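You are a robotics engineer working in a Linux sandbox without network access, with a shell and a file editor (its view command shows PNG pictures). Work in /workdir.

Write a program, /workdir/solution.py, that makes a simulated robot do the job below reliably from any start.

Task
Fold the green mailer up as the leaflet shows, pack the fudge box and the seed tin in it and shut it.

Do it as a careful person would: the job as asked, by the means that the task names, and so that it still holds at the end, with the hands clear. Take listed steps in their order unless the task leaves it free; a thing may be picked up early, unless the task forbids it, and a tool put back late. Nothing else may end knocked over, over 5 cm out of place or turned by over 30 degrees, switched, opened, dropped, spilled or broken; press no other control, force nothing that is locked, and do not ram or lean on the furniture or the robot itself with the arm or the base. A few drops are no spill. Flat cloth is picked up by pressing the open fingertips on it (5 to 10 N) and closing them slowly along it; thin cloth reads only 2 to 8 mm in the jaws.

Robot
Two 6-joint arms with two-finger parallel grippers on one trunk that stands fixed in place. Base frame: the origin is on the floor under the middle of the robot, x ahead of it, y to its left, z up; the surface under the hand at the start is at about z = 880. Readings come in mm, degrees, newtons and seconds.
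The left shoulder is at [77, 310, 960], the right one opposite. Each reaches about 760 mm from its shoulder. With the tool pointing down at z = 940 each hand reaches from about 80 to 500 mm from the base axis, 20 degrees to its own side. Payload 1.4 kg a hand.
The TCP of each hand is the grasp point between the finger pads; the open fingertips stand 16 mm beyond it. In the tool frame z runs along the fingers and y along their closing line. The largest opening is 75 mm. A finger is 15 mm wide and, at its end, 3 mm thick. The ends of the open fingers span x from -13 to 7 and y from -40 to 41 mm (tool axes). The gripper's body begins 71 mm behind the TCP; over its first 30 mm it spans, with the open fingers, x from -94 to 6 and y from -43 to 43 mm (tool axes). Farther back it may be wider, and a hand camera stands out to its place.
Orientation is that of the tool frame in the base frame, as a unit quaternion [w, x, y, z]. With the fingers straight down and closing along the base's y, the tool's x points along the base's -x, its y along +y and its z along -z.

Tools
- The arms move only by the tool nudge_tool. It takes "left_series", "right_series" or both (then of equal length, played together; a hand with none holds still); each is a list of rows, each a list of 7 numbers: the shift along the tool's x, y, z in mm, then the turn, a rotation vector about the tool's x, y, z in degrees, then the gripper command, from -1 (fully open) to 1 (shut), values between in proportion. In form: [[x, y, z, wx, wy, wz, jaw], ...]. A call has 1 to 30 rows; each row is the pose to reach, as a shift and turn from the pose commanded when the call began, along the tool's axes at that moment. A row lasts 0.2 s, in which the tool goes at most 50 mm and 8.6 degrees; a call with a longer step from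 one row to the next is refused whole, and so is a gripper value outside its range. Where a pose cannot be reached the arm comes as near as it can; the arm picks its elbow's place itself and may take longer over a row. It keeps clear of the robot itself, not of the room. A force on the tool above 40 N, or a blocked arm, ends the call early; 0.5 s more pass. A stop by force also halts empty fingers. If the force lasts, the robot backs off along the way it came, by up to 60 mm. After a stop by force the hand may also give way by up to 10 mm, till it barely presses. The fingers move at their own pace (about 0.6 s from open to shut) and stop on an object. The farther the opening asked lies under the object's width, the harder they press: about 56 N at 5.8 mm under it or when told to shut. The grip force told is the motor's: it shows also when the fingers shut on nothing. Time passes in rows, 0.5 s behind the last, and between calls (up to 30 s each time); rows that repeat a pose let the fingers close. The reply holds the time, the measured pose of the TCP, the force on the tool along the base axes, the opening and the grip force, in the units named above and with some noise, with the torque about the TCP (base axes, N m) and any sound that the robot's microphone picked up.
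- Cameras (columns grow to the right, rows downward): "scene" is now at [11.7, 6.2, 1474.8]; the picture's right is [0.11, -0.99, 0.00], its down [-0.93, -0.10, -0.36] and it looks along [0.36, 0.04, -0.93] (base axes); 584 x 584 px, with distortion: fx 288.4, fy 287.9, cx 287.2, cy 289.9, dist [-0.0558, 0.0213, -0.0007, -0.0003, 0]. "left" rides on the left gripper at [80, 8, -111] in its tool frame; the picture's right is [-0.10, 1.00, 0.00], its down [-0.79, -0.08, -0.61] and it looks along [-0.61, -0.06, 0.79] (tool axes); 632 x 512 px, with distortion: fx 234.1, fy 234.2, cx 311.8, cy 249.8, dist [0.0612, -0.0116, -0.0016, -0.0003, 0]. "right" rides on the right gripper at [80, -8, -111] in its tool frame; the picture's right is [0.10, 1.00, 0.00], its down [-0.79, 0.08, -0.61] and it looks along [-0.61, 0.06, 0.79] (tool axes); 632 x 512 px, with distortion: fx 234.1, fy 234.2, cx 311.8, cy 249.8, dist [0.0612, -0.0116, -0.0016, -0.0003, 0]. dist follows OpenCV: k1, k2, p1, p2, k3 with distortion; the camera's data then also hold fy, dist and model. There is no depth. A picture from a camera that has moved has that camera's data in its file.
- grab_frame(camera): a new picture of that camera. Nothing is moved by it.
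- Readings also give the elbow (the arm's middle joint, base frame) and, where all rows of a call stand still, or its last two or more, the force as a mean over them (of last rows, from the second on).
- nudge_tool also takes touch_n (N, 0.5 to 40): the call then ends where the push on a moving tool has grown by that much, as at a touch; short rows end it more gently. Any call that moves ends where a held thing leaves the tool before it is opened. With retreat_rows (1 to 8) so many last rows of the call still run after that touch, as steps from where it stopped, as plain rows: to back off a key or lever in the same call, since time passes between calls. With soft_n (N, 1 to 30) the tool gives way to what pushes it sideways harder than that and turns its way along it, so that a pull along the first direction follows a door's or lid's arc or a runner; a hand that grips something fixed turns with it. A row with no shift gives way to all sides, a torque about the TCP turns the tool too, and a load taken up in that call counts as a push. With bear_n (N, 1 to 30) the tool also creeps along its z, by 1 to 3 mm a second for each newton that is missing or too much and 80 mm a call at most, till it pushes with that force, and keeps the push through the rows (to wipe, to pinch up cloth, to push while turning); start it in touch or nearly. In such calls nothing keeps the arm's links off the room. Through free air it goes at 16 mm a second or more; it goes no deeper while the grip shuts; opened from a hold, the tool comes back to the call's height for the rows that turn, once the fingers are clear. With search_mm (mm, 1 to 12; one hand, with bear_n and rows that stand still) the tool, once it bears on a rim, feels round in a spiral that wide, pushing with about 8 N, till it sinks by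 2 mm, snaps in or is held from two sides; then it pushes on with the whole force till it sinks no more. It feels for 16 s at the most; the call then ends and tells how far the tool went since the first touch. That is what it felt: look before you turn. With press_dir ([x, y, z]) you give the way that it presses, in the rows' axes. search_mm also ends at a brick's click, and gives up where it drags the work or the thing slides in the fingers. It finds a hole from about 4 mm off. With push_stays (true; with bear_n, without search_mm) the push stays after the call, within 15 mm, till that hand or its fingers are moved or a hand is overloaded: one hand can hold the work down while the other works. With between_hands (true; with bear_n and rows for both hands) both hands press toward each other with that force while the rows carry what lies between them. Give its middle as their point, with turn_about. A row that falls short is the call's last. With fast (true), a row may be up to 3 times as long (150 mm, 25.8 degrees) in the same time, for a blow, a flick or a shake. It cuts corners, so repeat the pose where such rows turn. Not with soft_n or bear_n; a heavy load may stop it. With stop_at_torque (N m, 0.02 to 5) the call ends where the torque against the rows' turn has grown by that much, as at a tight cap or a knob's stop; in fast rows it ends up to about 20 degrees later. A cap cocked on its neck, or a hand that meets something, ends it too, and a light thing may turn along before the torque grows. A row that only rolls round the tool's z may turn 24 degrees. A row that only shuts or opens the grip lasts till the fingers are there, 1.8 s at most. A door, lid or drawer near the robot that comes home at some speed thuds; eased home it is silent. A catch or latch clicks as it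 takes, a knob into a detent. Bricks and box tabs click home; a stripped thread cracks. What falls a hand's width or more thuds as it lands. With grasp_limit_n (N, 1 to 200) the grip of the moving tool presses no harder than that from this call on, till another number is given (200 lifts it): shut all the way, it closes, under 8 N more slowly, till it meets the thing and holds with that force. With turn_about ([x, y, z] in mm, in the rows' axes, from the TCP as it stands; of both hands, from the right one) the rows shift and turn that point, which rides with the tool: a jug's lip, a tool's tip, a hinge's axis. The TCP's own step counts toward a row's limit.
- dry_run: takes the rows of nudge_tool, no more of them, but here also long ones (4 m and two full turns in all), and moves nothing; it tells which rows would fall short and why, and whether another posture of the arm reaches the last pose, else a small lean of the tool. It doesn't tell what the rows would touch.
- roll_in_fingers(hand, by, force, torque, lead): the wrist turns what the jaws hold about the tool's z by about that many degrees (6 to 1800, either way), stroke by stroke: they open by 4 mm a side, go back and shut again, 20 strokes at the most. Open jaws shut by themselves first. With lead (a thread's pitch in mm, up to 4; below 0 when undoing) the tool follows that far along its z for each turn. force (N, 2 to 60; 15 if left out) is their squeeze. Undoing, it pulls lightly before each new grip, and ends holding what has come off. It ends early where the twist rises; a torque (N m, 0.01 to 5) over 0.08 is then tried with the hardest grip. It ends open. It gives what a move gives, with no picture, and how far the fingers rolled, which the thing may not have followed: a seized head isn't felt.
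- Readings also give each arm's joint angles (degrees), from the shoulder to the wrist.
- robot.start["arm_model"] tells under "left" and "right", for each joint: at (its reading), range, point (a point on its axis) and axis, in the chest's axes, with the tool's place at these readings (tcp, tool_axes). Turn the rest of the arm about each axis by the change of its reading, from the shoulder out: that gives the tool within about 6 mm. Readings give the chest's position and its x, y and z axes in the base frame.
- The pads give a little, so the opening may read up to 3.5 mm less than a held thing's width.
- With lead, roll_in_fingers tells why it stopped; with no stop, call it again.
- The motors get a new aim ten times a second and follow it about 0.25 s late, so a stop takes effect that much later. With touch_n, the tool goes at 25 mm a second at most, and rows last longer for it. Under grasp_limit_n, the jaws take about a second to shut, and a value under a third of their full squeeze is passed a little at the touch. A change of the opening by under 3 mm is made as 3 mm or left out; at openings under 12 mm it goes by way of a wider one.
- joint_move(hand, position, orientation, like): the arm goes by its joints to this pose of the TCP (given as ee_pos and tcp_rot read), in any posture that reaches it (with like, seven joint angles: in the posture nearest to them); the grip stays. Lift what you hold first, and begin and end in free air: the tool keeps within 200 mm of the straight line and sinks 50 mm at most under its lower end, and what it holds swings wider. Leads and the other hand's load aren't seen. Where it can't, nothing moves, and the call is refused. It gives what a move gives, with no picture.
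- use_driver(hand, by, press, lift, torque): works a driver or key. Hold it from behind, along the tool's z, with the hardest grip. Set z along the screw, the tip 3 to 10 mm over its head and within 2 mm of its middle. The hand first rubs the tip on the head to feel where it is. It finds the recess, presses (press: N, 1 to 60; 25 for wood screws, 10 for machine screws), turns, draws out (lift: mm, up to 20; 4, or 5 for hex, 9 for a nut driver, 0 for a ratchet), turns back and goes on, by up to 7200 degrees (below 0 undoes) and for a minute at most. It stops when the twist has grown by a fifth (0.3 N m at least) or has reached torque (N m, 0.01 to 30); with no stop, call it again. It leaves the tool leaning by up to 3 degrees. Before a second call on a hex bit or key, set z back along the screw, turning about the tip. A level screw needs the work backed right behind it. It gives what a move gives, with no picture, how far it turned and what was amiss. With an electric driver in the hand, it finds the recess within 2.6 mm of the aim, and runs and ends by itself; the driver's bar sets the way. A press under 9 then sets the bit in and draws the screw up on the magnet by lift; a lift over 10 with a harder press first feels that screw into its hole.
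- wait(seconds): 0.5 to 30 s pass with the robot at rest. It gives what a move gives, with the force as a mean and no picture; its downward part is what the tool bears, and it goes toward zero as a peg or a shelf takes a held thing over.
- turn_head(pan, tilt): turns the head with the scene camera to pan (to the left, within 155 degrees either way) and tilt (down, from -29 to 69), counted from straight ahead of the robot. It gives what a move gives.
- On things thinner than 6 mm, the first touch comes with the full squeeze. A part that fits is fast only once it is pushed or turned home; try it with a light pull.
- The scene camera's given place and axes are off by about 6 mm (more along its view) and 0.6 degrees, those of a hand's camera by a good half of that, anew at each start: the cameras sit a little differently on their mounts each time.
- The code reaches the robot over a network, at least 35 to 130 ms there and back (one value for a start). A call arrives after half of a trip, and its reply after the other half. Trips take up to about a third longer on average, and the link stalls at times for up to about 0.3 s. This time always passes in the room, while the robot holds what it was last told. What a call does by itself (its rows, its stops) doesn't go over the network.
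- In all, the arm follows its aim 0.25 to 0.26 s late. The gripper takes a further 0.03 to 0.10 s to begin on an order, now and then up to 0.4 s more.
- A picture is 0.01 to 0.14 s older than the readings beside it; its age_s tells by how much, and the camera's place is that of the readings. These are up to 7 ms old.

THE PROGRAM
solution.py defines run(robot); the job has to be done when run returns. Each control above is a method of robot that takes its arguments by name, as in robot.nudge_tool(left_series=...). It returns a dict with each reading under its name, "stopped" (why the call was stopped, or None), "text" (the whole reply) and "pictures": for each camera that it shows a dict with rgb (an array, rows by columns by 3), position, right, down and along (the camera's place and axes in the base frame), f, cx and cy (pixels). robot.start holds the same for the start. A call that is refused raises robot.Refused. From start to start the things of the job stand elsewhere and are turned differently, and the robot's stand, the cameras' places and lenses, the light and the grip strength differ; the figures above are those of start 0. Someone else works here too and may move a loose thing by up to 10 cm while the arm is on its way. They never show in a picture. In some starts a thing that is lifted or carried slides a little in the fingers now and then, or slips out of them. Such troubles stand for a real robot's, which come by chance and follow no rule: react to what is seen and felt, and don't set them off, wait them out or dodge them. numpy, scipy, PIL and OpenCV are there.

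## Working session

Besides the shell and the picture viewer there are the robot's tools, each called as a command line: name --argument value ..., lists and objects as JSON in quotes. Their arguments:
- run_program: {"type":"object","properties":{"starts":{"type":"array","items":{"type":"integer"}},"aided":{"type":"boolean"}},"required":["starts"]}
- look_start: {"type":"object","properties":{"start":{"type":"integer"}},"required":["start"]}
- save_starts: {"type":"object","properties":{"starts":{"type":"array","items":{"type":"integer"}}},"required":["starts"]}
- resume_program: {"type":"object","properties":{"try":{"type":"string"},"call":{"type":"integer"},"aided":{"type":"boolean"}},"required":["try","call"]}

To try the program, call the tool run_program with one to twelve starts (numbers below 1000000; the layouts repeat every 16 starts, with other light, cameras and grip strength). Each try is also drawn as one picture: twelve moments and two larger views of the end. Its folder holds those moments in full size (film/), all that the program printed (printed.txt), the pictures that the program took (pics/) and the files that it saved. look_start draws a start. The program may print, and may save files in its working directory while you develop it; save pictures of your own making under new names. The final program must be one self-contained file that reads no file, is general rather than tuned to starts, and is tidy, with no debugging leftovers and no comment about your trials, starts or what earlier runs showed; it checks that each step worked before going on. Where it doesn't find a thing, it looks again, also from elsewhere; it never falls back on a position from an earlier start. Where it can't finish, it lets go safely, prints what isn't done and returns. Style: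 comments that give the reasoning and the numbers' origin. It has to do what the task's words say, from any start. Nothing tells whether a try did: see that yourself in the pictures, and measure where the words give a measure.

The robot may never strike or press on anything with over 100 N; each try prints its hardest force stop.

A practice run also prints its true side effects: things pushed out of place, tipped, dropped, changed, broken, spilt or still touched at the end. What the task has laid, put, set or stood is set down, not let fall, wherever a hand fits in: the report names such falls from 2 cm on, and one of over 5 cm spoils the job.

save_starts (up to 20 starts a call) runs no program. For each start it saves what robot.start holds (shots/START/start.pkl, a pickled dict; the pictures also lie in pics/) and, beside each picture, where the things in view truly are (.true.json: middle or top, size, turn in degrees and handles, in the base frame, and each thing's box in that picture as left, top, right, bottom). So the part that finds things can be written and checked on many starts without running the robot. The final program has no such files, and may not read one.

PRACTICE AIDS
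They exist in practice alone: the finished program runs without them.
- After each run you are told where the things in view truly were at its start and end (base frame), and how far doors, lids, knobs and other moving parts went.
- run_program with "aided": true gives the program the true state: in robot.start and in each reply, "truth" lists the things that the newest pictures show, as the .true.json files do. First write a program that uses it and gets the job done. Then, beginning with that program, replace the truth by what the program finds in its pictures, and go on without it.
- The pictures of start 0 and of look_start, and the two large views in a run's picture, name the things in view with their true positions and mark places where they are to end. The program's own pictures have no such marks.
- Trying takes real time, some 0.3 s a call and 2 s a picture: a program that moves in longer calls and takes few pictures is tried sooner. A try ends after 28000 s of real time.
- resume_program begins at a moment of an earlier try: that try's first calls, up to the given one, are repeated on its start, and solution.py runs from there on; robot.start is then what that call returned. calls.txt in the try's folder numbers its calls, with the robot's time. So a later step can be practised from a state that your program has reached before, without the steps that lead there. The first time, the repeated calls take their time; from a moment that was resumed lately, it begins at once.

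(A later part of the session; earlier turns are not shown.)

```bash
cd /workdir; sed -n 1,420p src/f_job.py
```

```text
# --------------------------------------------------------------------------------------- job

class Packer(Body):
    """The job. Every step begins and ends with both hands free."""

    def __init__(self, robot):
        super().__init__(robot)
        # The folds as last seen, and as they spring back to if the action in hand fails. self.box
        # has them as they should be by now.
        self.seen, self.sprung = {}, {}
        self.table = None

    # ----------------------------------------------------------------------- looking and checking

    def aim(self, *arguments, **options):
        return self.box.aim(*arguments, **options)

    def fold(self, name):
        return self.box.folds.get(name, 0)

    def expect(self, folds):
        self.box = self.box.bent(folds)

    def look(self):
        views = [self.view()] + [self.view(arm) for arm in self.arms]
        guesses = [self.box.folds, self.seen, {**self.box.folds, **self.sprung}]
        guesses = [folds for k, folds in enumerate(guesses) if folds not in guesses[:k]]
        self.box = track(views, self.box, guesses)
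        self.seen = self.box.folds

    def approach(self, stand_offs):
        """Travel to aims near the mailer (by arm, as functions, since the mailer may be moved
        meanwhile) and look, until the hands stand where they should."""
        for _ in range(3):
            for arm, aim in stand_offs.items():
                self.travel(arm, aim())
            self.look()
            if all(apart(arm.aim.pose, aim().pose)[0] < 15 for arm, aim in stand_offs.items()):
                return
        raise Trouble('the mailer does not lie still')

    def park(self, arm):
        """Out of the scene camera's way, beside the table's middle."""
        spot = [300, 480, 970] if arm is self.left else [270, -380, 980]
        self.travel(arm, Aim(pose(turn(V, 180), spot), OPEN))

    def watch(self, arm):
        """Point the hand at the mailer from its side, where the camera sees walls and lid edge-on.
        Of the postures that do so, the nearest one is best."""
        site = Box(level(*self.box.pose[:3, 3], -90), {})
        postures = [leaning(*lean, azimuth) for lean in ((58, 0), (58, 30), (45, 30))
                    for azimuth in (0, -40, 190)]
        aims = [site.aim(arm, (0, 30, 50) - 235 * axes[:, 2], axes, OPEN) for axes in postures]
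        aims.sort(key=lambda aim: abs(arm.solve(aim.pose)[0][5] - arm.solve(arm.aim.pose)[0][5]) // 60)
        self.travel(arm, self.choose(aims, lambda aim: [{arm: aim}]))

    def step(self, what, action, done):
        """Do an action, stand back and look, and repeat it if it has not worked."""
        for _ in range(5):
            if done():
                return
            try:
                action()
            except (Trouble, self.robot.Refused) as trouble:
                print(f'{what}: {trouble}')
                # Both stop pushing first, or the one would shove the mailer once the other is off.
                self.move({arm: [arm.aim.withdrawn(0)] for arm in self.arms})
                for arm in self.arms:
                    self.release(arm)
            for arm in self.arms:
                self.watch(arm)
            self.look()
            self.sprung = {}
        if not done():
            raise Trouble('it did not work in five goes')

    # ------------------------------------------------------------------------------- getting ready

    def find_blank(self):
        """The flat blank by the scene camera as it is read, turning the head if need be."""
        for pan in (None, 10, 50, -30):
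            if pan is not None:
                self.robot.turn_head(pan=pan, tilt=65)
            view = self.picture('scene')
            rough = search_box(view, self.box, 400, np.arange(-180, 180, 5), cell=8)[1]
            score, blank = search_box(view, rough, 20, np.arange(-4, 5), cell=3)
            if score > 0.6:
                return view, blank
        raise Trouble('the mailer is not to be seen')

    def viewpoints(self, arm):
        """Five postures like those of the work, as unlike each other as can be, from which the
        hand's camera sees a good part of the blank past the fingers."""
        rng = np.random.default_rng(0)
        site, cloud = Box(level(*self.box.pose[:3, 3], -90), {}), self.box.cloud()
        aims = []
        for _ in range(400):
            aim = site.aim(arm, rng.uniform([-40, -90, 75], [200, 90, 150]),
                           leaning(*rng.uniform([0, -15, -200], [60, 40, 20])), OPEN)
            x, y, z = apply(inv(aim.pose @ arm.mount), cloud).T
            visible = (np.abs(x) < 1.25 * z) & (y > -z) & (y < 0.4 * np.abs(x) - 0.1 * z)
            if visible.mean() > 0.45 and self.ease({arm: aim}) > 20:
                aims.append(aim)
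        if len(aims) < 5:
            raise Trouble(f'the mailer lies out of reach of the {arm.name} hand')
        angles = np.array([arm.solve(aim.pose)[0] for aim in aims])
        angles /= angles.std(0)
        chosen = [np.linalg.norm(angles - angles.mean(0), axis=1).argmin()]
        while len(chosen) < 5:
            chosen.append(np.linalg.norm(angles[:, None] - angles[chosen], axis=2).min(1).argmax())
        return [aims[k] for k in sorted(chosen, key=lambda k: angles[k, 5])]

    def get_ready(self):
        """Calibrate arms and cameras on the flat blank, which must lie still meanwhile."""
        for arm in self.arms:
            self.park(arm)
        _, blank = self.find_blank()
        for _ in range(3):
            self.box, shots = blank, {arm: [] for arm in self.arms}
            for arm in self.arms:
                for aim in self.viewpoints(arm):
                    self.travel(arm, aim)
                    shots[arm].append(self.picture(arm.name))
                self.park(arm)
            scene, blank = self.find_blank()
            if (apart(blank.pose, self.box.pose) < [6, 2.5]).all():
                break
        else:
            raise Trouble('the mailer does not lie still')
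        self.box = calibrate(shots, blank)
        for arm in self.arms:
            arm.aim = Aim(arm.true_pose(arm.command), OPEN)
        read = scene.pose
        fit_box([scene], self.box, (0, 0, 0), {}, (6, 0.6), (14, 10, 6, 4, 3, 3))
        self.scene_error = inv(read) @ scene.pose
        self.table = Table(scene, self.box)

    # ---------------------------------------------------------------------------- moving the mailer

    def pinch(self, arm, grip):
        """Close the open jaws on card; empty they would read 0, on one layer they read 2."""
        self.move({arm: [grip.opened(arm.aim.gap), grip.opened(0)]}, step=25, hold=2)
        if self.width(arm) < 0.8:
            raise Trouble(f'the {arm.name} hand has missed the card')

    def feel_table(self, arm, aim):
        """How far below an aim the fingertip meets the table. It is felt for in small steps,
        because along its fingers the arm is stiff (up to 8 N per mm)."""
        felt = []
        for drop in range(-4, 17, 2):
            self.move({arm: [aim.moved(shift(-drop * Z))]})
            felt.append(np.array([self.lag(arm)[2], self.upward_force(arm)]))
            if (felt[-1] - np.min(felt, axis=0) > [1.8, 6]).any():
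                return drop - felt[-1][0]
        raise Trouble(f'the {arm.name} hand does not meet the table')

    def free_way(self, x, y):
        """Poses through which the mailer can be slid, without meeting anything or leaving the
        table, to as near x, y as can be, with the lid pointing away from the robot."""
        start = self.box.pose
        cloud = Box(np.eye(4), self.box.folds).cloud()
        cloud = cloud[cloud[:, 2] < 50]  # the rest passes over the goods
        handle = shift([75, -68, 0])  # where it is held

        def room(at):
            return self.table.room(apply(at, cloud))

        def passable(way):
            return all(room(between(A @ handle, B @ handle, share) @ inv(handle)) >= needed
                       for A, B in zip([start] + way, way) for share in np.arange(0.1, 1.05, 0.1))

        needed = min(room(start) - 2, 4)
        changes = product(range(-50, 51, 10), range(-40, 141, 10), range(-20, 21, 5))
        # A mm toward or away from the robot, or a degree, costs more reach than a mm sideways.
        for dx, dy, angle in sorted(changes, key=lambda d: np.linalg.norm(np.multiply(d, (2.5, 1, 12)))):
            site = level(x + dx, y + dy, start[2, 3], angle - 90)
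            sideways_first = pose(site[:3, :3], [start[0, 3], *site[1:3, 3]])
            for way in ([site], [sideways_first, site]):
                if room(site) > 9 and passable(way):
                    return way
        raise Trouble('there is no room on the table')

    def push_blank(self):
        """Nearer than x = 220 the shoulder plate keeps the hands from the blank's front edge. So
        push the side that is farther out by its edge, till that half of the front is clear."""
        def shortfall(arm):
            return 226 - apply(self.box.pose, (-85 * arm.side, -131, 0))[0]

        def at_edge(posture, travel, drop=0, force=0):
            return self.aim(arm, (205, travel - 68, 2 - drop), leaning(*posture), 0, force * V)

        arm = min(self.arms, key=shortfall)
        for _ in range(4):
            if shortfall(arm) < 7:
                return
            # At these leans the wrist stands over the fingertip, which slides without jamming.
            how = self.choose([(14, 0, 180), (-14, 0, 0), (0, -14, 90)],
                              lambda how: [{arm: at_edge(how, -9, -45)}])
            self.approach({arm: lambda: at_edge(how, -9, -45)})
            drop = self.feel_table(arm, at_edge(how, -9))
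            self.move({arm: [at_edge(how, -9, drop - 3), at_edge(how, -9, drop - 1.2)]}, hold=1)
            # The blank turns as it goes, so the front moves only 0.6 times as far as the finger.
            travel = min(shortfall(arm) / 0.6, 45)
            self.move({arm: [at_edge(how, travel, drop - 1.2, 1.5)]}, step=8, hold=1)
            self.move({arm: [at_edge(how, travel - 12, -5), at_edge(how, travel - 12, -45)]})
            self.look()

    def hold_front(self, arm, way=()):
        """Pinch the front wall, slide the mailer through the poses of a way and hold it down.
        Returns the aim of that grip."""
        def grip(box, option):
            point = apply(folded('base', box.folds), (option[0], -68, 30))
            return box.aim(arm, point, leaning(option[1], 3, option[2]))

        boxes = [Box(at, {}) for at in way]
        option = self.choose(product((75, 35), (28, 40, 15), (180, 0)),
                             lambda option: [{arm: grip(box, option)} for box in [self.box] + boxes])
        self.approach({arm: lambda: grip(self.box, option).withdrawn(66).opened(40)})
        self.pinch(arm, grip(self.box, option))
        self.expect({'base': 0})
        if way:
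            self.box = Box(way[-1], self.box.folds)
            self.move({arm: [grip(box, option).moved(shift(2 * Z)) for box in boxes]},
                      step=16, swing=5)
        self.move({arm: [grip(self.box, option).pressing(-6 * Z)]})
        return grip(self.box, option)

    def slide(self, x, y):
        """Bring the mailer to a workplace, unless it lies there already."""
        way = self.free_way(x, y)
        if (apart(self.box.pose, way[-1]) > [15, 5]).any():
            self.hold_front(self.right, way)
            self.release(self.right)
            self.expect({'base': self.seen.get('base', 0)})

    def tilted(self, arm, grip, roll, pitch):
        """A grip turned so that it rolls the mailer over the base's edge on this hand's side.
        The weight hangs behind a grip on the front wall; pitch bends that wall to bear it."""
        motion = about([-108 * arm.side, 0, 0], V, -roll * arm.side) @ about([0, -66.5, 1.5], U, pitch)
        return grip.moved(shift(Z) @ self.box.pose @ motion @ inv(self.box.pose))

    def push(self, arm, name, folds, point, axes, force=0):
        """The aim of shut fingers behind a point of a panel, with the creases at these angles."""
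        frame = folded(name, {**self.box.folds, **folds})
        return self.aim(arm, apply(frame, (*point, CARD / 2 - 7)), axes, 0, force * frame[:3, 2])

    # ---------------------------------------------------------------------------- front and back

    def on_one_finger(self, arm, point, side, gap, posture, pitch, force):
        """The aim that stands the near (side 1) or far (-1) finger on a point."""
        lean, azimuth, yaw = posture
        jaws = turn(Z, yaw) @ turn(U, pitch)
        # The finger is 15 mm wide, so it stands on a corner when it leans.
        return self.aim(arm, point + side * gap / 2 * jaws[:, 1] + 7 * sind(lean) * Z,
                        jaws @ leaning(lean, 0, azimuth), gap, force)

    def raise_front(self):
        """No finger gets under flat card, but a pad pressed against the cut edge lifts it by
        friction. That is too weak for the front crease, 65 mm away, and enough for the back one,
        198 mm away. So the other hand holds the back wall down while all before it is lifted. The
        bend that stays keeps the edge in the air, and the finger takes it again, lower down. Now
        the holding hand steps over onto the base, and the front wall can be pushed over."""
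        def on_arc(how, angle, force=10, off=0, drop=0, hinge=-66.5):
            arm, u, posture, pitch, _ = how
            # From 40 degrees on, the edge slides up the pad and the tip gets behind the wall.
            radius = np.interp(angle, [40, 80], [131 + hinge, 53])
            point = np.array([u, hinge - radius * cosd(angle) - off, radius * sind(angle) - drop])
            toward = np.array([0, sind(max(angle, 90)), cosd(max(angle, 90))])
            # Yawed by 3 degrees, the finger meets the edge with its lowest corner.
            return self.on_one_finger(
                arm, point, 1, np.interp(angle, [33, 68], [OPEN, 22]), (*posture, 3),
                np.interp(angle, [50, 150], [pitch, 25]), force * toward)

        def hold(how, pitch, gap=46, against=0):
            # Nearly in line with the push, or that would spin the blank round the holding finger.
            arm, u, *_, (lean, yaw) = how
            point = [40 - u, 86, CARD - 1.5] - gap * (pitch > 0) * turn(Z, yaw) @ V
            return self.on_one_finger(self.other(arm), point, np.sign(pitch), gap, (lean, 180, yaw),
                                      pitch, (0, -against, -22))

        def stances(how):
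            pairs = [((36,), 8), ((68, 7), 3), ((155,), 3), ((0, 0, 8, 3), -12, 0, 2),
                     ((33, 10, 0, 0, 66.5), -5, 0)]
            return [{how[0]: on_arc(how, *at), self.other(how[0]): hold(how, *held)}
                    for at, *held in pairs]

        def check_edge():
            # Without the card before it, the finger would run some 30 mm past its aim.
            if self.lag(arm) @ self.box.pose[:3, 1] > 20:
                raise Trouble('the finger has slipped off the edge')

        flat = self.fold('front') < 13
        if flat:
            self.push_blank()
        how = self.choose([(arm, u, posture, pitch, held) for pitch, posture, u, arm, held in product(
            (6, 14), [(28, 180), (40, 180), (45, 180), (14, 0)], (40, 85), self.arms[::-1],
            product((40, 45), (0, -10, 20)))], stances)
        arm, holder = how[0], self.other(how[0])
        stand, start = ((-5, 0), 0) if flat else ((8, 46), self.fold('front') - 10)
        # Bent by 33 degrees, the back crease keeps about 5, which hold the edge 17 mm up.
        top = 33 - np.clip(self.fold('back') - 2, 0, 10)
        self.approach({holder: lambda: hold(how, *stand).withdrawn(0, 45),
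                       arm: lambda: on_arc(how, start, 0, off=8, drop=-45)})
        # Folded far over, the wall presses its ears on the side panels, which bends them back.
        self.expect({'base': 8, 'back': 8, 'front': 85, 'left front ear': -16, 'right front ear': -16})
        self.move({holder: [hold(how, *stand).withdrawn(0, 3), hold(how, *stand)]})
        # The card is 3 mm thick, so the finger must come along the table, which it feels for.
        drop = self.feel_table(arm, on_arc(how, 0, 0, off=8)) if flat else 0
        self.move({arm: [on_arc(how, start, 0, 8, drop), on_arc(how, start, 0, -4, drop)]}, step=8)
        if flat:
            self.move({arm: [on_arc(how, 0, drop=drop + 0.5)], holder: [hold(how, *stand, 4)]},
                      step=12, hold=1)
            check_edge()
            # Friction holds the pad up on the edge with some 6 N. Beyond that it is on the table.
            for depth in np.arange(2, 10, 1.5):
                if self.upward_force(arm) < 8:
                    self.move({arm: [on_arc(how, 0, drop=drop + depth)]})
            self.move({arm: [on_arc(how, angle, drop=drop, hinge=66.5)
                             for angle in (0.5, 1.5, *np.linspace(3, top, 11))]}, hold=6)
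            check_edge()
            self.move({arm: [on_arc(how, *at, hinge=66.5) for at in ((22, 7), (12, 3), (10, 0, 9))]
                       + [on_arc(how, 3, 0, 8, drop), on_arc(how, 3, 0, -4, drop)]})
            self.move({arm: [on_arc(how, 3, drop=drop)]}, step=12)
            self.move({holder: [hold(how, -12, gap, 2) for gap in (0, 15, 30, 46)]}, hold=1)
            self.move({holder: [hold(how, 8, against=2)]}, swing=5)
        if start < 38:
            self.move({arm: [on_arc(how, angle, np.interp(angle, [35, 55], [10, 7]), drop=drop)
                             for angle in np.arange(start + 3, 42, 5)]})
        self.move({arm: [on_arc(how, angle, np.interp(angle, [110, 155], [7, 11]))
                         for angle in np.linspace(max(start, 40), 140, 13)[1:]],
                   holder: [hold(how, 3)]}, step=14)
        # The push now runs along the stiff fingers, so the last degrees are taken one by one.
        for angle in (145, 150, 155):
            if self.upward_force(arm) < 17:
                self.move({arm: [on_arc(how, angle, 11)]})
        self.move({arm: [arm.aim]}, hold=12)
        self.move({arm: [on_arc(how, angle, 0) for angle in (140, 120, 100, 85, 70)]
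                   + [on_arc(how, 70, 0, drop=-40)]}, step=25)
        self.move({holder: [hold(how, 3).withdrawn(0, 50)]})

    def raise_back(self, held_at, top, hold):
        """The right hand presses on the mailer held_at mm from its middle, so that the bend in the
        back crease lifts the lid off the table. One left finger goes under it from the side, swings
        lid and back wall over to the angle top and stays there for hold rows."""
        left, right = self.left, self.right

        def under_lid(angle, force=1.5, u=90, lid=None):
            # The pad lies only 25 degrees off the lid, or it would wedge the wing up instead. The
            # hand rolls with the lid, which keeps the other finger off it.
            axes = (turn(Z, angle / 9 - 30) @ turn(V, -25) @ turn(U, 0.62 * angle)
                    @ np.column_stack([-V, Z, -U]))
            # The lid's own crease gives by about a tenth of the wall's angle.
            frame = folded('lid', {'back': angle, 'lid': angle / 10 if lid is None else lid})
            point = apply(frame, (u, 222, -np.interp(angle, [0, 30], [-5, 3])))
            return self.aim(left, point + OPEN / 2 * axes[:, 1], axes, OPEN, force * frame[:3, 2])

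        def press():
            # 24 N hold some 10 N sideways by friction.
            return self.aim(right, (held_at, -32, CARD + 2), leaning(30, 0, -110), 0, -24 * Z)

        self.slide(360, 130)
        start, rest = max(self.fold('back') - 12, 0), top / 2
        self.approach({right: lambda: press().withdrawn(0, 75),
                       left: lambda: under_lid(start, 0, 180).withdrawn(0, 35)})
        self.expect({'base': 0, 'back': rest, 'lid': 2, 'left wing': 15})
        self.move({right: [press().withdrawn(0, 4), press()]}, step=25)
        self.move({left: [under_lid(start, 0, 175), under_lid(start, 0)]
                   + [under_lid(angle) for angle in np.linspace(start, top, 9)[1:]]},
                  step=25, hold=hold)
        back = [under_lid(angle, 0, lid=2) for angle in np.linspace(top, rest - 10, 5)[1:]]
        self.move({left: back + [back[-1].withdrawn(90)]}, step=30)
        self.move({right: [press().withdrawn(0, 75)]}, step=30)

    # ------------------------------------------------------------------------------ ears and sides

    def ears_in(self, arm):
        return min(self.fold(f'{arm.name} {wall} ear') for wall in ('back', 'front')) > 62

    def fold_ears(self, arm):
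        """Sweep the two ears on this hand's side in to 165 degrees, which leaves about 85."""
        # The mailer lies nearer the left arm, so the wrists need different postures.
        postures = {self.left: [(30, 22, -15), (35, 0, -15)],
                    self.right: [(45, 25, 150), (40, 0, 195)]}[arm]
        back_axes, front_axes = (leaning(*posture) for posture in postures)
        self.approach({arm: lambda: self.aim(arm, (215, 30, 65), back_axes)})
        for wall, sign, axes in (('back', 1, back_axes), ('front', -1, front_axes)):
            def behind(angle, force=0, radius=50):
                name = f'right {wall} ear'
                return self.push(arm, name, {name: angle}, (105 + radius, 86 * sign), axes, force)

            start = min(self.fold(f'{arm.name} {wall} ear'), 0) - 16
            self.expect({f'{arm.name} {wall} ear': 85})
            self.move({arm: [behind(start, radius=88), behind(start)]
                       + [behind(angle, 1 + angle / 160) for angle in range(5, 166, 20)]},
                      step=45, swing=8, hold=7)
            self.move({arm: [behind(angle) for angle in (135, 105, 75)]
                       + [self.aim(arm, (190, -20, 45), front_axes)]}, step=45, swing=8)

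    def fold_left_ears(self):
        self.hold_front(self.right, self.free_way(390, 130))
        self.fold_ears(self.left)
        self.release(self.right)

    def fold_right_ears(self):
        self.hold_front(self.left)
        self.fold_ears(self.right)
        self.release(self.left)

    def at_side(self, arm, u, z, lean, gap=0, force=(0, 0)):
        """An aim in the cross-section of a side wall, with the jaws closing in that plane. The
        gripper's body points toward the lid, so it is tilted away from it."""
        return self.aim(arm, (u, -20, z), turn(V, lean) @ leaning(0, 18, -90), gap,
                        (force[0], 0, force[1]))

    def astride_side(self, arm, inner, outer, force=(0, 0)):
        """The same, given by the places (u, z) of the two fingertips."""
        du, dz = np.subtract(outer, inner)
        return self.at_side(arm, *np.add(inner, outer) / 2, np.degrees(np.arctan2(-dz, du)),
                            np.hypot(du, dz), force)
```

```bash
cd /workdir; sed -n 421,800p src/f_job.py
```

```text
    def raise_side(self, arm, grip, roll, pitch, height):
        """The other hand tips the mailer by its grip; a finger goes under the side at this height
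        and stands it up, and the jaws take it between them."""
        holder = self.other(arm)
        names = [f'{arm.name} {name}' for name in SIDE]
        if self.fold(names[2]) > 40:
            # Rolled before but not locked, it stands like a hook, which the open jaws go round.
            self.approach({arm: lambda: self.astride_side(arm, (106, 96), (144, 32)).withdrawn(50)})
            self.move({arm: [self.astride_side(arm, (106, 96), (144, 32))]})
            self.expect({names[0]: 88})
        else:
            self.approach({arm: lambda: self.at_side(arm, 268, height + 35, 52)})
            self.move({arm: [self.at_side(arm, 265, height, 52)],
                       holder: [self.tilted(holder, grip, roll, pitch)]}, step=30, hold=1)
            self.move({arm: [self.at_side(arm, 222, height, 52)]})
            arc = [self.at_side(arm, 108.4 + 112 * cosd(angle) + 4 * sind(angle),
                                1.5 + 112 * sind(angle) - 4 * cosd(angle),
                                52 - max(angle - 70, 0) / 4, force=(-sind(angle), cosd(angle)))
                   for angle in (12 + height / 3, 28, 42, 56, 70, 85, 98)]
            self.expect(dict(zip(names, (90, 28, 15))))
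            self.sprung = dict(zip(names, (50, 10, 10)))
            self.move({arm: arc, holder: [self.tilted(holder, grip, 0, pitch).pressing(-8 * Z)]},
                      step=30)
        self.move({arm: [self.astride_side(arm, (73, 100), (118, 56), (-1.5, -1))],
                   holder: [self.tilted(holder, grip, 0, -pitch / 10).pressing(-5 * Z)]}, step=12)

    def roll_over(self, arm):
        """The outer finger backs the wall, the inner one rolls its top over the ears. Squeezed at
        its foot, the inner wall's tabs click into the slots of the base."""
        self.expect({f'{arm.name} {name}': angle for name, angle in (
            ('front ear', 90), ('back ear', 90), ('wall top', 81), ('inner wall', 99))})
        self.sprung = {f'{arm.name} {name}': angle for name, angle in zip(SIDE, (51, 35, 62))}
        if arm is self.right:
            self.sprung['back'] = 73
        self.expect({'front': 89.5, 'back': 89.5})
        self.move({arm: [self.astride_side(arm, (58, 76), (111, 43), (0, -2)),
                         self.astride_side(arm, (55, 58), (111, 33), (0, -2))]}, step=16)
        self.move({arm: [self.astride_side(arm, (57, 38), (111, 22), (0, -1)),
                         self.astride_side(arm, (72, 17), (111, 13))]}, step=16)
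        for u in (102, 103, 104):
            self.move({arm: [self.at_side(arm, u - 3, 10, -2, 30)]}, step=16, hold=1)
            self.move({arm: [self.at_side(arm, u, 10, 0)]}, hold=3)
            # Outer wall, ear and inner wall lie within 9.5 mm once the tabs are over their slots.
            if self.width(arm) < 12:
                break
        self.move({arm: [self.at_side(arm, 105, 11, 0)] * 2
                   + [self.at_side(arm, 105, 9, 0, force=(0, -11))]}, step=6, hold=1, grasp_limit_n=7)
        self.move({arm: [self.at_side(arm, 105, 8, 0, 30), self.at_side(arm, 105, 25, 0, 30)]},
                  step=10, hold=1, grasp_limit_n=200)

    def side_locked(self, arm):
        """Locked, the three creases add up to 270 degrees; else they spring back to about 150."""
        angles = [self.fold(f'{arm.name} {name}') for name in SIDE]
        return angles[0] > 80 and sum(angles) > 220

    def lock_right_side(self):
        """The back wall still leans out and holds its ear too high for the side to roll over it.
        So the left hand pulls it upright by the other ear."""
        left, right = self.left, self.right

        def on_ear(wall):
            frame = folded('right back ear', {'back': wall, 'right back ear': self.fold('left back ear')})
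            return self.aim(left, apply(frame, (149, 110.5, CARD / 2)),
                            frame[:3, :3] @ turn(Z, -38) @ turn(U, 90))

        self.raise_side(right, self.hold_front(left), 11.5, 10, 30)
        self.release(left)
        self.approach({left: lambda: on_ear(self.fold('back')).withdrawn(55).opened(35)})
        self.pinch(left, on_ear(self.fold('back')))
        # Past upright, the wall itself would be in the way of the side's top.
        self.move({left: [on_ear(86), on_ear(87).pressing(-6 * Z)]}, step=8, swing=5, hold=1)
        self.expect({'back': 87})
        self.look()
        self.roll_over(right)
        self.release(right)
        self.release(left, 35)

    def hold_right_side(self):
        right = self.right
        self.approach({right: lambda: self.at_side(right, 105, 25, 0, 40).withdrawn(65)})
        grip = self.at_side(right, 105, 25, 0)
        self.pinch(right, grip)
        self.move({right: [grip.pressing(-6 * Z)]})
        return grip

    def push_wing_back(self):
        """Lifting the lid has bent its left wing forward, where the rising side would catch it."""
        def before_wing(wing, lid):
            point = self.on_panel('right wing', {'right wing': wing, 'lid': lid}, 138, 195, 7)
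            return self.aim(self.left, point, turn(V, 52) @ leaning(0, 18, -90))

        self.approach({self.left: lambda: before_wing(45, 0).withdrawn(60)})
        self.expect({'left wing': -5, 'lid': -4})
        # The lid's crease gives nearly as much as the wing's.
        self.move({self.left: [before_wing(45, 0), before_wing(-32, -22)]}, hold=5)
        self.move({self.left: [before_wing(-8, -8), before_wing(-8, -8).withdrawn(70)]})

    def lock_left_side(self):
        grip = self.hold_right_side()
        if not self.ears_in(self.left):
            self.fold_ears(self.left)
        for _ in range(3):
            if self.fold('left wing') > 2:
                self.push_wing_back()
                self.watch(self.left)
                self.look()
        self.raise_side(self.left, grip, 8, 0, 6)
        self.look()
        self.roll_over(self.left)
        self.release(self.left)
        # Packing and shutting need the mailer midway between the arms.
        self.watch(self.left)
        grips = []
        for at in self.free_way(385, 55):
            self.box = Box(at, self.box.folds)
            grips.append(self.at_side(self.right, 105, 25, 0))
        self.move({self.right: [grip.moved(shift(3 * Z)) for grip in grips] + grips[-1:]},
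                  step=15, swing=5, hold=1)
        self.release(self.right)

    # -------------------------------------------------------------------------------------- goods

    def find(self, name):
        """Look for a good with the scene camera: with the arms aside, and with the head turned."""
        near = level(430, -50, self.box.pose[2, 3] + BOARD + GOODS[name][2] / 2, 0)
        for pan in (None, None, -30, 10):
            view = self.view()
            good = find_good(view, name, near, 380)
            if good is not None:
                # With wood all round, it lies on the table and not on the board.
                around = apply(good, np.insert(SQUARE * GOODS[name][:2] * [0.3, 0.9], 2, 0, axis=1))
                columns, rows = view.project(around).T
                return good @ shift(-BOARD * map_coordinates(view.wood, [rows, columns], order=0).all() * Z)
            for arm in self.arms:
                self.park(arm)
            if pan is not None:
                self.robot.turn_head(pan=pan, tilt=65)
        raise Trouble(f'the {name} is not to be seen')

    def pack(self, name, u, squeeze):
        """Take a good by its long sides and set it down u mm to the right of the base's middle.
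        There the hand must lean 28 degrees away from the open lid. If it cannot take the good at
        that slant, the good touches down with one end and swivels level in the light grip."""
        def grip(arm, slant, angle):
            foot = good @ level(0, 0, -GOODS[name][2] / 2, angle)
            return Box(foot, {}).aim(arm, (0, 0, 4), leaning(0, slant, -90), OPEN)

        def stances(how):
            return [{how[0]: aim} for aim in (grip(*how), grip(*how).withdrawn(55, 30))]

        def place():
            return self.aim(arm, (-arm.side * u, 6, CARD + 4), leaning(0, max(how[1], 28), -90))

        def holds():
            return self.width(arm) > GOODS[name][1] - 7

        def check_grip():
            if not holds():
                raise Trouble(f'the {name} is not in the hand')

        def set_down(aim, above):
            self.move({arm: [aim.withdrawn(0, above), aim.withdrawn(0, 15), aim]}, hold=1)
            self.move({arm: [aim.opened(63)] * 2}, grasp_limit_n=200)
            self.move({arm: [aim.opened(63).withdrawn(20, 55)]}, step=30)

        self.park(self.right)
        good = self.find(name)
        for _ in range(4):
            how = self.choose(product(self.arms[::-1], (28, 40, 14, 0), (90, -90)), stances)
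            arm = how[0]
            if arm is self.left:
                self.park(self.right)
            self.travel(arm, grip(*how).withdrawn(55, 30))
            before, good = good, find_good(self.view(arm), name, good, 120)
            if good is None:
                self.park(arm)
                good = self.find(name)
            elif (apart(before, good) < [15, 20]).all():
                break
        else:
            raise Trouble(f'the {name} does not lie still')
        self.move({arm: [grip(*how).withdrawn(0, 30), grip(*how)]}, step=25, hold=1)
        taken = arm.aim.opened(0)
        self.move({arm: [taken]}, grasp_limit_n=squeeze)
        check_grip()
        load = [(x, 0, 12 - x * sind(how[1]), 32) for x in (-30, 0, 30)]
        try:
            self.move({arm: [taken.withdrawn(0, 35)]}, step=15)
            check_grip()
            self.travel(arm, place().withdrawn(0, 100), load)
            check_grip()
            self.look()
            set_down(place(), 90)
        finally:
            if arm.aim.gap == 0 and holds():  # something went wrong on the way: put it back
                self.travel(arm, taken.withdrawn(0, 35), load)
                set_down(taken, 30)

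    def is_packed(self, name):
        """Whether the scene camera shows the good on the base, clear of walls and wings."""
        near = self.box.pose @ shift((CARD + GOODS[name][2] / 2) * Z)
        good = find_good(self.view(), name, near, 60)
        if good is None:
            return False
        corners = np.insert(SQUARE * GOODS[name][:2] / 2, 2, 0, axis=1)
        return bool((np.abs(apply(inv(near) @ good, corners)[:, :2]) < [88, 72]).all())

    # ---------------------------------------------------------------------------------------- lid

    def on_panel(self, name, folds, u, v, inside=0):
        """A point of the blank, inside mm off the middle of the card, with these folds changed."""
        return apply(folded(name, {**self.box.folds, **folds}), (u, v, CARD / 2 + inside))

    def take_flap(self):
        """The left hand holds the lid by the tuck flap."""
        def grip():
            tilt = self.fold('back') + self.fold('lid') + self.fold('flap') - 90
            return self.aim(self.left, self.on_panel('flap', {}, 60, 286.5),
                            turn(U, tilt) @ leaning(50, 0, 0))

        self.approach({self.left: lambda: grip().withdrawn(60).opened(50)})
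        self.pinch(self.left, grip())

    def fold_flap(self):
        """One left finger pushes the flap over, till the other comes down behind the lid and the
        jaws can squeeze the two together. The right hand, which holds the lid, bears the push."""
        left, right, held = self.left, self.right, self.right.aim

        def jaws(angle, gap, force=0, radius=45):
            tilt = turn(U, self.fold('back') + self.fold('lid') - 90)
            axes = tilt @ leaning(55, 10, 0)
            finger = self.on_panel('flap', {'flap': angle}, 45, 261.5 + radius, -3)
            return self.aim(left, finger + gap / 2 * axes[:, 1], axes, gap,
                            -force * (turn(U, angle) @ tilt)[:, 1])

        self.approach({left: lambda: jaws(-20, 55, radius=100)})
        self.expect({'flap': 65})
        self.move({left: [jaws(-20, 55)]})
        for angle, gap in ((10, 55), (50, 55), (90, 55), (108, 50), (122, 40)):
            push = jaws(angle, gap, 5)
            self.move({left: [push], right: [held.pressing(-push.force * [1, 1, 0] * (angle < 90))]})
        self.move({left: [left.aim]}, hold=5)
        self.move({left: [jaws(105, 58), jaws(80, 58), jaws(55, 58), jaws(40, 58, radius=85)]})

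    def fork(self, arm, u, inside, gap=62, lid=None):
        """The aim of jaws that reach over the lid's edge from the side."""
        lid = self.fold('lid') if lid is None else lid
        posture = (75, 0, 180) if arm is self.right else (55, 0, 0)
        return self.aim(arm, self.on_panel('lid', {'lid': lid}, u, 193.5, inside),
                        turn(U, self.fold('back') + lid - 90) @ leaning(*posture), gap)

    def take_wing(self, arm):
        """The open jaws come from behind the wing and slide over the lid's edge, which wedges the
        wing in; shut, they press it flat against the lid."""
        self.approach({arm: lambda: self.fork(arm, 180, -48)})
        self.expect({arm.name + ' wing': 170})
        self.move({arm: [self.fork(arm, *at) for at in ((140, -48), (130, -10), (100, 8))]}, step=18)
        self.move({arm: [self.fork(arm, 68, 8)]}, step=12)
        self.move({arm: [self.fork(arm, 68, 2, 0)]}, hold=3)

    def leave_wing(self, arm):
        """Pressed flat for some seconds, the wing springs back to about 100 degrees."""
        self.expect({arm.name + ' wing': 100})
        self.move({arm: [self.fork(arm, *at) for at in [(68, 2)] * 3 + [(110, 8), (160, 0)]]}, step=16)

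    def fold_lid_edges(self):
        left, right = self.left, self.right
        self.take_flap()
        self.take_wing(right)
        self.release(left)
        self.take_wing(left)
        self.move({left: [left.aim]}, hold=15)
        self.leave_wing(left)
        self.fold_flap()
        # A push on the upright lid would only slide the mailer. Held as it is now, the lid can be
        # swung forward, and then keeps a slant on which a finger can bear down.
        most = self.choose((55, 50, 45, 40), lambda lid: [{right: self.fork(right, 68, 2, 0, lid)}], 0, 1)
        rest = 0.6 * most - 6
        self.move({right: [self.fork(right, 68, 2, 0, lid)
                           for lid in np.linspace(self.fold('lid'), most, 7)[1:]]}, hold=6)
        self.move({right: [self.fork(right, 68, 2, 0, lid) for lid in np.linspace(most, rest, 4)[1:]]})
        self.expect({'lid': rest})
        self.leave_wing(right)

    def lid_edges_in(self):
        return (min(self.fold('left wing'), self.fold('right wing')) > 86 and self.fold('flap') > 48
                and self.fold('lid') > 12)

    def shut(self):
        """The flap has to be bent past square to get in behind the front wall. So the left hand
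        draws the lid half down, takes the corner of lid and flap between its jaws and squeezes it
        while it guides the flap in; a right finger keeps the mailer from sliding away."""
        left, right = self.left, self.right

        def jaws(pitch):
            return turn(U, pitch) @ leaning(27, 0, 180)

        def on_lid(lid, pitch, depth=40, gap=54, force=0):
            """The far finger on the lid, depth mm from its corner."""
            off = 1.5 + depth * sind(max(pitch - lid, 0))
            point = self.on_panel('lid', {'lid': lid}, 0, 261.5 - depth, -off)
            return self.aim(left, point + gap / 2 * jaws(pitch)[:, 1], jaws(pitch), gap, -force * Z)

        def drawing(lid):
            # The pad rubs down the lid as it goes, which holds the light mailer on the table.
            return on_lid(lid, np.interp(lid, [20, 46], [20, -5]),
                          np.interp(lid, [start, 46], [6, 22]), OPEN)

        def astride(lid, flap, force=0):
            back = self.on_panel('lid', {'lid': lid}, 0, 221.5, -1.5)
            front = self.on_panel('flap', {'lid': lid, 'flap': flap}, 0, 301.5, -1.5)
            return self.aim(left, (back + front) / 2, jaws(lid + flap / 2 - 90),
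                            np.linalg.norm(back - front), force * V)

        def backstop(force=0, off=0):
            return self.aim(right, (25, 71 + off, 42), leaning(50, -15, -80), 0, -force * V)

        start = min(self.fold('lid'), 45) - 7
        self.approach({left: lambda: drawing(start).withdrawn(65),
                       right: lambda: backstop(off=24).withdrawn(45)})
        self.expect({'lid': 90, 'flap': 90})
        self.sprung = {'lid': 42, 'flap': 68}
        self.move({left: [drawing(start)], right: [backstop(off=13), backstop()]})
        self.move({left: [drawing(lid) for lid in np.linspace(start, 46, 6)[1:]]}, step=8, hold=1)
        self.move({left: [astride(56, 66)]}, step=12)
        for way, force in ([(52, 85)], 2), ([(55, 97), (57, 109)], 4), ([(66, 109)], 4), ([(73, 108)], 3):
            self.move({left: [astride(*angles, force) for angles in way], right: [backstop(force)]},
                      step=12, hold=1)
        self.move({left: [on_lid(74, 25), on_lid(77, 10), on_lid(84, 0), on_lid(90, -8, force=3),
                          on_lid(91, -8, force=10)]}, step=8, hold=6)
        self.move({left: [on_lid(90, -8).withdrawn(0, up) for up in (0, 8, 25, 60)],
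                   right: [backstop(off=20), backstop(off=24).withdrawn(45)]}, step=12)

    def let_go(self):
        """Open both hands and take them away, as far as that can still be done."""
        for action, arm in product((self.release, self.park), self.arms):
            try:
                action(arm)
            except (Trouble, self.robot.Refused) as trouble:
                print(f'The {arm.name} hand stays where it is: {trouble}.')

    def steps(self):
        """What is to be done, how, and what shows that it is done."""
        return [
            ('raise the front wall', self.raise_front, lambda: self.fold('front') > 70),
            # At first the finger would lift the base, so that is held. Then the lid sweeps over the
            # base, and holding the side panel next to it is enough.
            ('lift the lid', lambda: self.raise_back(45, 76, 0), lambda: self.fold('back') > 25),
            ('raise the back wall', lambda: self.raise_back(178, 136, 20),
             lambda: self.fold('back') > 57),
            ('fold the left ears in', self.fold_left_ears, lambda: self.ears_in(self.left)),
            ('fold the right ears in', self.fold_right_ears, lambda: self.ears_in(self.right)),
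            ('lock the right side', self.lock_right_side, lambda: self.side_locked(self.right)),
            ('lock the left side', self.lock_left_side, lambda: self.side_locked(self.left)),
            # 9 N carry the light carton and leave it whole; the tin bears more.
            ('pack the fudge box', lambda: self.pack('fudge box', -34, 9),
             lambda: self.is_packed('fudge box')),
            ('pack the seed tin', lambda: self.pack('seed tin', 38, 16),
             lambda: self.is_packed('seed tin')),
            ('fold wings and flap in', self.fold_lid_edges, self.lid_edges_in),
            ('shut the lid', self.shut, lambda: self.fold('lid') > 86 and self.fold('flap') > 80)]


def run(robot):
    packer = Packer(robot)
    steps = packer.steps()
    try:
        packer.get_ready()
        while steps:
            packer.step(*steps[0])
            steps.pop(0)
    except (Trouble, robot.Refused) as trouble:
        print(f'Stopped: {trouble}. Not done: {"; ".join(step[0] for step in steps)}.')
        packer.let_go()
```

```bash
cd /workdir/dev; cat p1.py p2.py p3.py; cat mk.py wrap.py; cat ed.py
```

```text
import sys; sys.argv=sys.argv[:1]
exec(open('tr.py').read().split("def one(")[0])
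tiles=[]
for st in (16,17,18,22,26,27,29,30,31):
    d=f'/workdir/runs/066_start{st}'; L=looks_of(f'066_start{st}'); S=pickle.load(open(d+'/state.pkl','rb'))
    n0=S[7]['n']; n1=S[9]['n'] if 9 in S else 999
    ls=[l for l in L if l['where']=='step' and n0<l['n']<=n1]
    l=ls[0] if 9 not in S else ls[-1]
    v=views_of(l)[0]; box=Box(*l['out'])
    c=v.project(box.pose[:3,3]).astype(int)
    crop=lambda im: cv2.resize(im[c[1]-45:c[1]+35,c[0]-50:c[0]+50],None,fx=4,fy=4,interpolation=cv2.INTER_NEAREST)
    m=np.zeros_like(v.rgb); m[...,2]=v.goods['fudge box']*255; m[...,0]=v.goods['seed tin']*255; m[...,1]=(v.green>GREEN)*90
    tiles.append(np.vstack([crop(v.rgb),crop(m)]).astype(np.uint8))
    t=l['things']['fudge box']; pc=v.project(np.array(t['centre'])+[0,0,10]).astype(int)
    print(st,l['n'],apply(inv(box.pose),t['centre']), v.rgb[pc[1]-3:pc[1]+4,pc[0]-3:pc[0]+4].reshape(-1,3).mean(0), np.median(v.rgb[v.green<WOOD],0), apply(inv(box.pose),l['things']['seed tin']['centre']))
tiles+= [tiles[0]*0]*(-len(tiles)%5)
Image.fromarray(np.vstack([np.hstack(tiles[i:i+5]) for i in range(0,len(tiles),5)])).save('/tmp/v.png')
import sys; sys.argv=sys.argv[:1]
exec(open('tr.py').read().split("def one(")[0])
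def files_of(d):
    calls = [int(l.split()[0]) for l in open(d + '/calls.txt') if 'grab_frame' in l]
    files = sorted(f for f in glob.glob(d + '/pics/*.png') if not os.path.basename(f).startswith('000'))
    return dict(zip(calls[::-1], files[::-1]))
tiles=[]; cases=[]
for st in (16,17,18,22,26,27,29,30,31):
    d=f'/workdir/runs/066_start{st}'; L=looks_of(f'066_start{st}'); S=pickle.load(open(d+'/state.pkl','rb')); F=files_of(d)
    looked={tag[0] for l in L for tag,_ in l['views'][:3]}
    for k,name in ((7,'fudge box'),(8,'seed tin')):
        if k not in S: continue
        n0=S[k]['n']; lp=[l for l in L if l['where']=='pack' and l['n']>n0][0]
        ns=[n for n in sorted(F) if n0<=n<lp['n'] and n not in looked and 'scene' not in F[n]]
        f=F[ns[-1]]; hand='left' if 'left' in f else 'right'; a=Arm(hand,start_of(st%16)); a.__dict__.update({k_:v for k_,v in S[k]['arms'][hand=='right'].items() if k_!='aim'})
        v=View(pic(f)); v.pose=a.true_camera(v.pose); t=[l for l in L if l['n']<=n0][-1]['things'][name]
        T=level(*t['centre'][:2],S[k]['box'][0][2,3]+BOARD+GOODS[name][2]/2,t['yaw']); g=find_good(v,name,T@level(3,3,0,2),120)
        e=to_six(inv(T)@g); e[5]=(e[5]+90)%180-90; toward=np.sign(apply(inv(T),v.pose[:3,3])[0])
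        print(st,name,hand,len(ns),'err toward cam',(e[[0,1,5]]*[toward,toward,1]), 'cam',apply(inv(T),v.pose[:3,3]))
        cases.append((st,name,f,v.pose,T,lp,a.errors,a.mount,hand))
        c=v.project(T[:3,3]).astype(int); im=np.pad(v.rgb,((100,100),(100,100),(0,0))); m=np.pad(np.repeat(v.goods[name][...,None]*255.,3,2),((100,100),(100,100),(0,0)))
        cr=lambda im: cv2.resize(im[c[1]+30:c[1]+170,c[0]+30:c[0]+170],None,fx=2,fy=2)
        tiles.append(np.vstack([cr(im),cr(m)]).astype(np.uint8))
pickle.dump(cases,open('pcases.pkl','wb'))
tiles+= [tiles[0]*0]*(-len(tiles)%7)
Image.fromarray(np.vstack([np.hstack(tiles[i:i+7]) for i in range(0,len(tiles),7)])).save('/tmp/v.png')
import sys; sys.argv=sys.argv[:1]
exec(open('tr.py').read().split("def one(")[0])
np.set_printoptions(precision=2)
C=[]  # label, file, camera pose, true pose, name, board pose
for st,name,f,P,T,*_ in pickle.load(open('pcases.pkl','rb')): C.append((f'hand{st}',f,P,T,name))
for st in range(16,32):
    if not os.path.exists(f'/workdir/runs/066_start{st}'): continue
    L=looks_of(f'066_start{st}'); S=pickle.load(open(f'/workdir/runs/066_start{st}/state.pkl','rb'))
    if 7 not in S: continue
    d=f'/workdir/runs/066_start{st}'; calls = [int(l.split()[0]) for l in open(d + '/calls.txt') if 'grab_frame' in l]; files = sorted(f for f in glob.glob(d + '/pics/*.png') if not os.path.basename(f).startswith('000')); F=dict(zip(calls[::-1], files[::-1]))
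    n=S[7]['n']; l0=[l for l in L if l['n']<=n][-1]; f=[F[k] for k in sorted(F) if k>=n and 'scene' in F[k]][1]
    l1=[l for l in L if l['where']=='step' and l['n']>n][1 if 9 in S else 0]
    for name in GOODS:
        t=l0['things'][name]; C.append((f'scene{st}',f,l0['views'][0][1],level(*t['centre'],t['yaw']),name))
        t=l1['things'][name]
        if t['centre'][2]<756: C.append((f'in{st}',l1['files'][0],l1['views'][0][1],level(*t['centre'],t['yaw']),name))
pickle.dump(C,open('gcases.pkl','wb'))
for lab,f,P,T,name in sorted(C,key=lambda c:(c[4],c[0])):
    v=View(pic(f)); v.pose=P; w=np.median(v.rgb[v.green<WOOD],0); r=cv2.blur(v.rgb,(2,2))/w
    def sample(size,z,ring=False):
        g=np.array([(x,y,z) for x in np.linspace(-1,1,15) for y in np.linspace(-1,1,9) if not ring or abs(y)==1])*[*size,1]
        p=v.project(apply(T,g)); return np.array([map_coordinates(r[...,c],p.T[::-1],order=1) for c in range(3)]).T
    top=sample(GOODS[name][:2]*.42,10); ring=sample([35,42],-10,True); wood=r[v.green<WOOD]
    print(f'{name[:4]} {lab:8} top R{np.percentile(top[:,0],[15,50])} B/R{np.percentile(top[:,2]/top[:,0],[15,50,85])} ring R{np.percentile(ring[:,0],[50,85])} B/R{np.percentile(ring[:,2]/ring[:,0],[50])} wood B/R {np.percentile(wood[:,2]/wood[:,0],[5,90,98])}')
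"""mk.py final | mk.py LAST [try:step ...]"""
import sys, glob, pickle, zlib, base64
src = ''.join(open(f).read() + '\n' for f in sorted(glob.glob('/workdir/src/[a-z]_*.py')))
import re
src = re.sub(r'\n{4,}', '\n\n\n', src).rstrip() + '\n'
if sys.argv[1] != 'final':
    states = []
    extra = ''.join(open(a).read() for a in sys.argv[2:] if a.endswith('.py'))
    for a in [a for a in sys.argv[2:] if not a.endswith('.py')]:
        t, k = a.split(':'); d = pickle.load(open(f'/workdir/runs/{t}/state.pkl', 'rb'))[int(k)]; states.append(d); print(t, 'call', d['n'])
    blob = base64.b64encode(zlib.compress(pickle.dumps(states))).decode() if states else ''
    src += open('/workdir/dev/wrap.py').read() + f'\nLAST = {int(sys.argv[1])}\nSTATES = {blob!r}\n' + extra
compile(src, 's', 'exec'); open('/workdir/solution.py', 'w').write(src)

# ======================================================================== development wrapper
import builtins, pickle, sys, time, zlib, base64, traceback
np.set_printoptions(precision=1, suppress=True, linewidth=250)
NAMES = {'front wall': 'front', 'back wall': 'back', 'lid': 'lid', 'tuck flap': 'flap'}
for _w in ('left', 'right'):
    NAMES.update({f'{_w} {k}': f'{_w} {k}' for k in ('front ear', 'back ear', 'outer wall', 'wall top', 'inner wall')}); NAMES[f'{_w} lid wing'] = f'{_w} wing'
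SHORT = {n: 'TILT' if n == 'base' else ''.join(w[0] for w in n.split()).upper() if ' ' in n else n[:2].upper() for n in PANELS}
def log(*a):
    with open('log.txt', 'a') as f: builtins.print(*a, file=f)
def print(*a): log('!!', *a); builtins.print(*a)
FINE = 1.5
def ints(v): return '[' + ' '.join(f'{x:.1f}' if FINE < 1 else str(int(round(x))) for x in v) + ']'

class Spy:
    def __init__(s, robot):
        s.robot, s.start, s.Refused, s.n, s.p = robot, robot.start, robot.Refused, 0, None
        s.ang, s.shown, s.things, s.t, s.pending = {}, {}, {}, robot.start['t'], None; s.note(robot.start)
    def note(s, r):
        s.t = r.get('t', s.t); s.fresh = set()
        for t in r.get('truth', []):
            s.things[t['name']] = t
            if 'now' in t and t['name'][13:] in NAMES: s.ang[NAMES[t['name'][13:]]] = t['now']; s.fresh.add(NAMES[t['name'][13:]])
    def flush(s):
        if not s.pending: return
        (n, where, r, hands), s.pending = s.pending, None; p = s.p; Mi = inv(p.box.pose); out = f'[{n} {r["t"]:.0f}] {where}'
        for arm in p.arms:
            if arm.name in hands:
                at = apply(Mi @ arm.true_pose(arm.read(r)), TIP * Z)
                out += f" {arm.name[0]}{ints(at)} d{ints(apply(Mi @ arm.aim.pose, TIP * Z) - at)} F{ints(Mi[:3, :3] @ r[arm.name + '_force'])} w{r[arm.name + '_width']:.1f}"
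        m = s.things.get('green mailer')
        if m:
            ms = f" M{ints(m['centre'])}{m['yaw']:.0f}".replace('.0', '') + (f"/{m['tilt']}" if m.get('tilt') else '')
            if ms != s.__dict__.get('ms'): out += ms; s.ms = ms
        for k, a in s.ang.items():
            if abs(a - s.shown.get(k, 0)) > FINE: out += f' {SHORT[k]}={a:.{int(FINE < 1)}f}'; s.shown[k] = a
        log(out)
        extra = [l for l in r['text'].split('\n') if not l.startswith(('t:', 'stops so far', 'left_', 'right_', 'chest', 'head', 'truth')) and 'joints allow' not in l]
        if extra: log('   >>', ' | '.join(extra)[:330])
    def __getattr__(s, name):
        def call(**k):
            s.flush(); f = sys._getframe(1); chain = []
            while f and f.f_code.co_name != 'run':
                if f.f_code.co_name not in ('play', 'move', 'step', '<lambda>', 'call'): chain.append(f'{f.f_code.co_name}:{f.f_lineno}' if not chain else f.f_code.co_name)
                f = f.f_back
            try: r = getattr(s.robot, name)(**k)
            except s.Refused as e: log('   REFUSED', name, chain, e); raise
            finally: s.n += 1
            s.note(r)
            if name != 'grab_frame': s.pending = (s.n, '<'.join(chain[:2]), r, [h for h in ('left', 'right') if h + '_series' in k or k.get('hand') == h])
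            return r
        return call

GOES = 3
class Dev(Packer):
    def step(s, what, action, done):
        n = [0]
        def counted():
            n[0] += 1
            if n[0] > GOES: raise RuntimeError('no more goes')
            action()
        super().step(what, counted, done)
    def picture(s, camera):
        v = super().picture(camera); v.tag = (s.robot.n, camera); return v
    def view(s, arm=None):
        v = super().view(arm); s.taken.append((v.tag, v.pose.copy())); return v
    def look(s):
        s.taken = []; before, seen = s.box, s.seen; G = [s.box.folds, s.seen, {**s.box.folds, **s.sprung}]; G = [f for k, f in enumerate(G) if f not in G[:k]]; t0 = time.time(); super().look(); r = s.robot; m = r.things.get('green mailer')
        where = sys._getframe(1).f_code.co_name; out = f'   look {r.n} {where} moved{to_six(inv(before.pose) @ s.box.pose)[[0, 1, 5]]}'
        if m: out += f" err{to_six(inv(level(*m['centre'][:2], 740, m['yaw'])) @ s.box.pose)[[0, 1, 5]]}"
        for k in PANELS:
            if before.folds.get(k, 0) != seen.get(k, 0) or (m and abs(s.fold(k) - r.ang.get(k, 0)) > 5): out += f' {SHORT[k]}={s.fold(k):.0f}/{r.ang.get(k, 0):.0f}'
        log(out + f' {time.time() - t0:.0f}s')
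        s.looks.append(dict(guesses=G, n=r.n, where=where, views=list(s.taken), pose=before.pose, folds=before.folds, seen=seen, truth=dict(r.ang), M=m, out=tuple(s.box), things={k: r.things.get(k) for k in GOODS}))
        pickle.dump(s.looks, open('looks.pkl', 'wb'))
    def save(s, k):
        d = dict(k=k, n=s.robot.n, arms=[dict(errors=a.errors, command=a.command, mount=a.mount, aim=tuple(a.aim), adrift=a.adrift) for a in s.arms], box=tuple(s.box), ang=dict(s.robot.ang),
                 rest={n: v for n, v in s.__dict__.items() if n not in ('robot', 'reply', 'left', 'right', 'arms', 'box', 'table', 'looks', 'states', 'taken')}, table=(s.table.centre, np.clip(s.table.map, 0, 60).astype(np.uint8)), t=s.robot.t)
        s.states[k] = d; pickle.dump(s.states, open('state.pkl', 'wb'))
    def load(s, d):
        for a, e in zip(s.arms, d['arms']): a.__dict__.update(e); a.aim = Aim(*e['aim'])
        s.box = Box(*d['box']); s.__dict__.update(d['rest']); s.table = Table.__new__(Table); s.table.centre, s.table.map = d['table'][0], d['table'][1].astype(np.float32)
        s.robot.n = d['n']; s.robot.ang = {**d['ang'], **s.robot.ang}; s.robot.shown = dict(s.robot.ang)

def run(robot):
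    spy = Spy(robot); first = 0
    if STATES:
        states = pickle.loads(zlib.decompress(base64.b64decode(STATES)))
        d = min(states, key=lambda d: np.abs(d['arms'][0]['command'][:3, 3] - robot.start['left_ee_pos']).sum() + abs(d['t'] - robot.start['t']) * 10)
        spy.start = dict(robot.start, pictures={h: dict(right=U, down=V, along=Z, position=Z) for h in ('left', 'right')})
    p = spy.p = Dev(spy); p.looks, p.states, p.taken = [], {}, []
    try:
        if STATES: p.load(d); first = d['k']
        else:
            p.get_ready(); spy.flush(); m = spy.things.get('green mailer')
            log('CAL', *[a.errors.round(1).tolist() for a in p.arms], m and to_six(inv(level(*m['centre'][:2], 740, m['yaw'])) @ p.box.pose))
        if 'experiment' in globals(): experiment(p); spy.flush(); return
        for k, step in enumerate(p.steps()):
            if first <= k <= LAST:
                spy.flush(); log(f'== {k} {step[0]} from call {spy.n} t={spy.t:.0f}'); p.save(k); p.step(*step)
        spy.flush(); log(f'== {LAST + 1} end from call {spy.n} t={spy.t:.0f}'); p.save(LAST + 1)
    except Exception as e:
        spy.flush(); log('FAILED', traceback.format_exc().splitlines()[-1], [f'{f.name}:{f.lineno}' for f in traceback.extract_tb(e.__traceback__)][1:])
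def sub(p, *pairs):
    p = '/workdir/src/' + {'a': 'a_geometry', 'b': 'b_arm', 'c': 'c_mailer', 'd': 'd_vision', 'e': 'e_motion', 'f': 'f_job'}[p] + '.py' if len(p) == 1 else p
    s = open(p).read()
    for a, b in zip(pairs[::2], pairs[1::2]):
        if isinstance(a, tuple):
            assert s.count(a[0]) == 1, (a[0], s.count(a[0]))
            i = s.index(a[0]); j = s.index(a[1], i); s = s[:i] + b + s[j:]
        else:
            assert s.count(a) == 1, (a, s.count(a)); s = s.replace(a, b)
    open(p, 'w').write(s)
```

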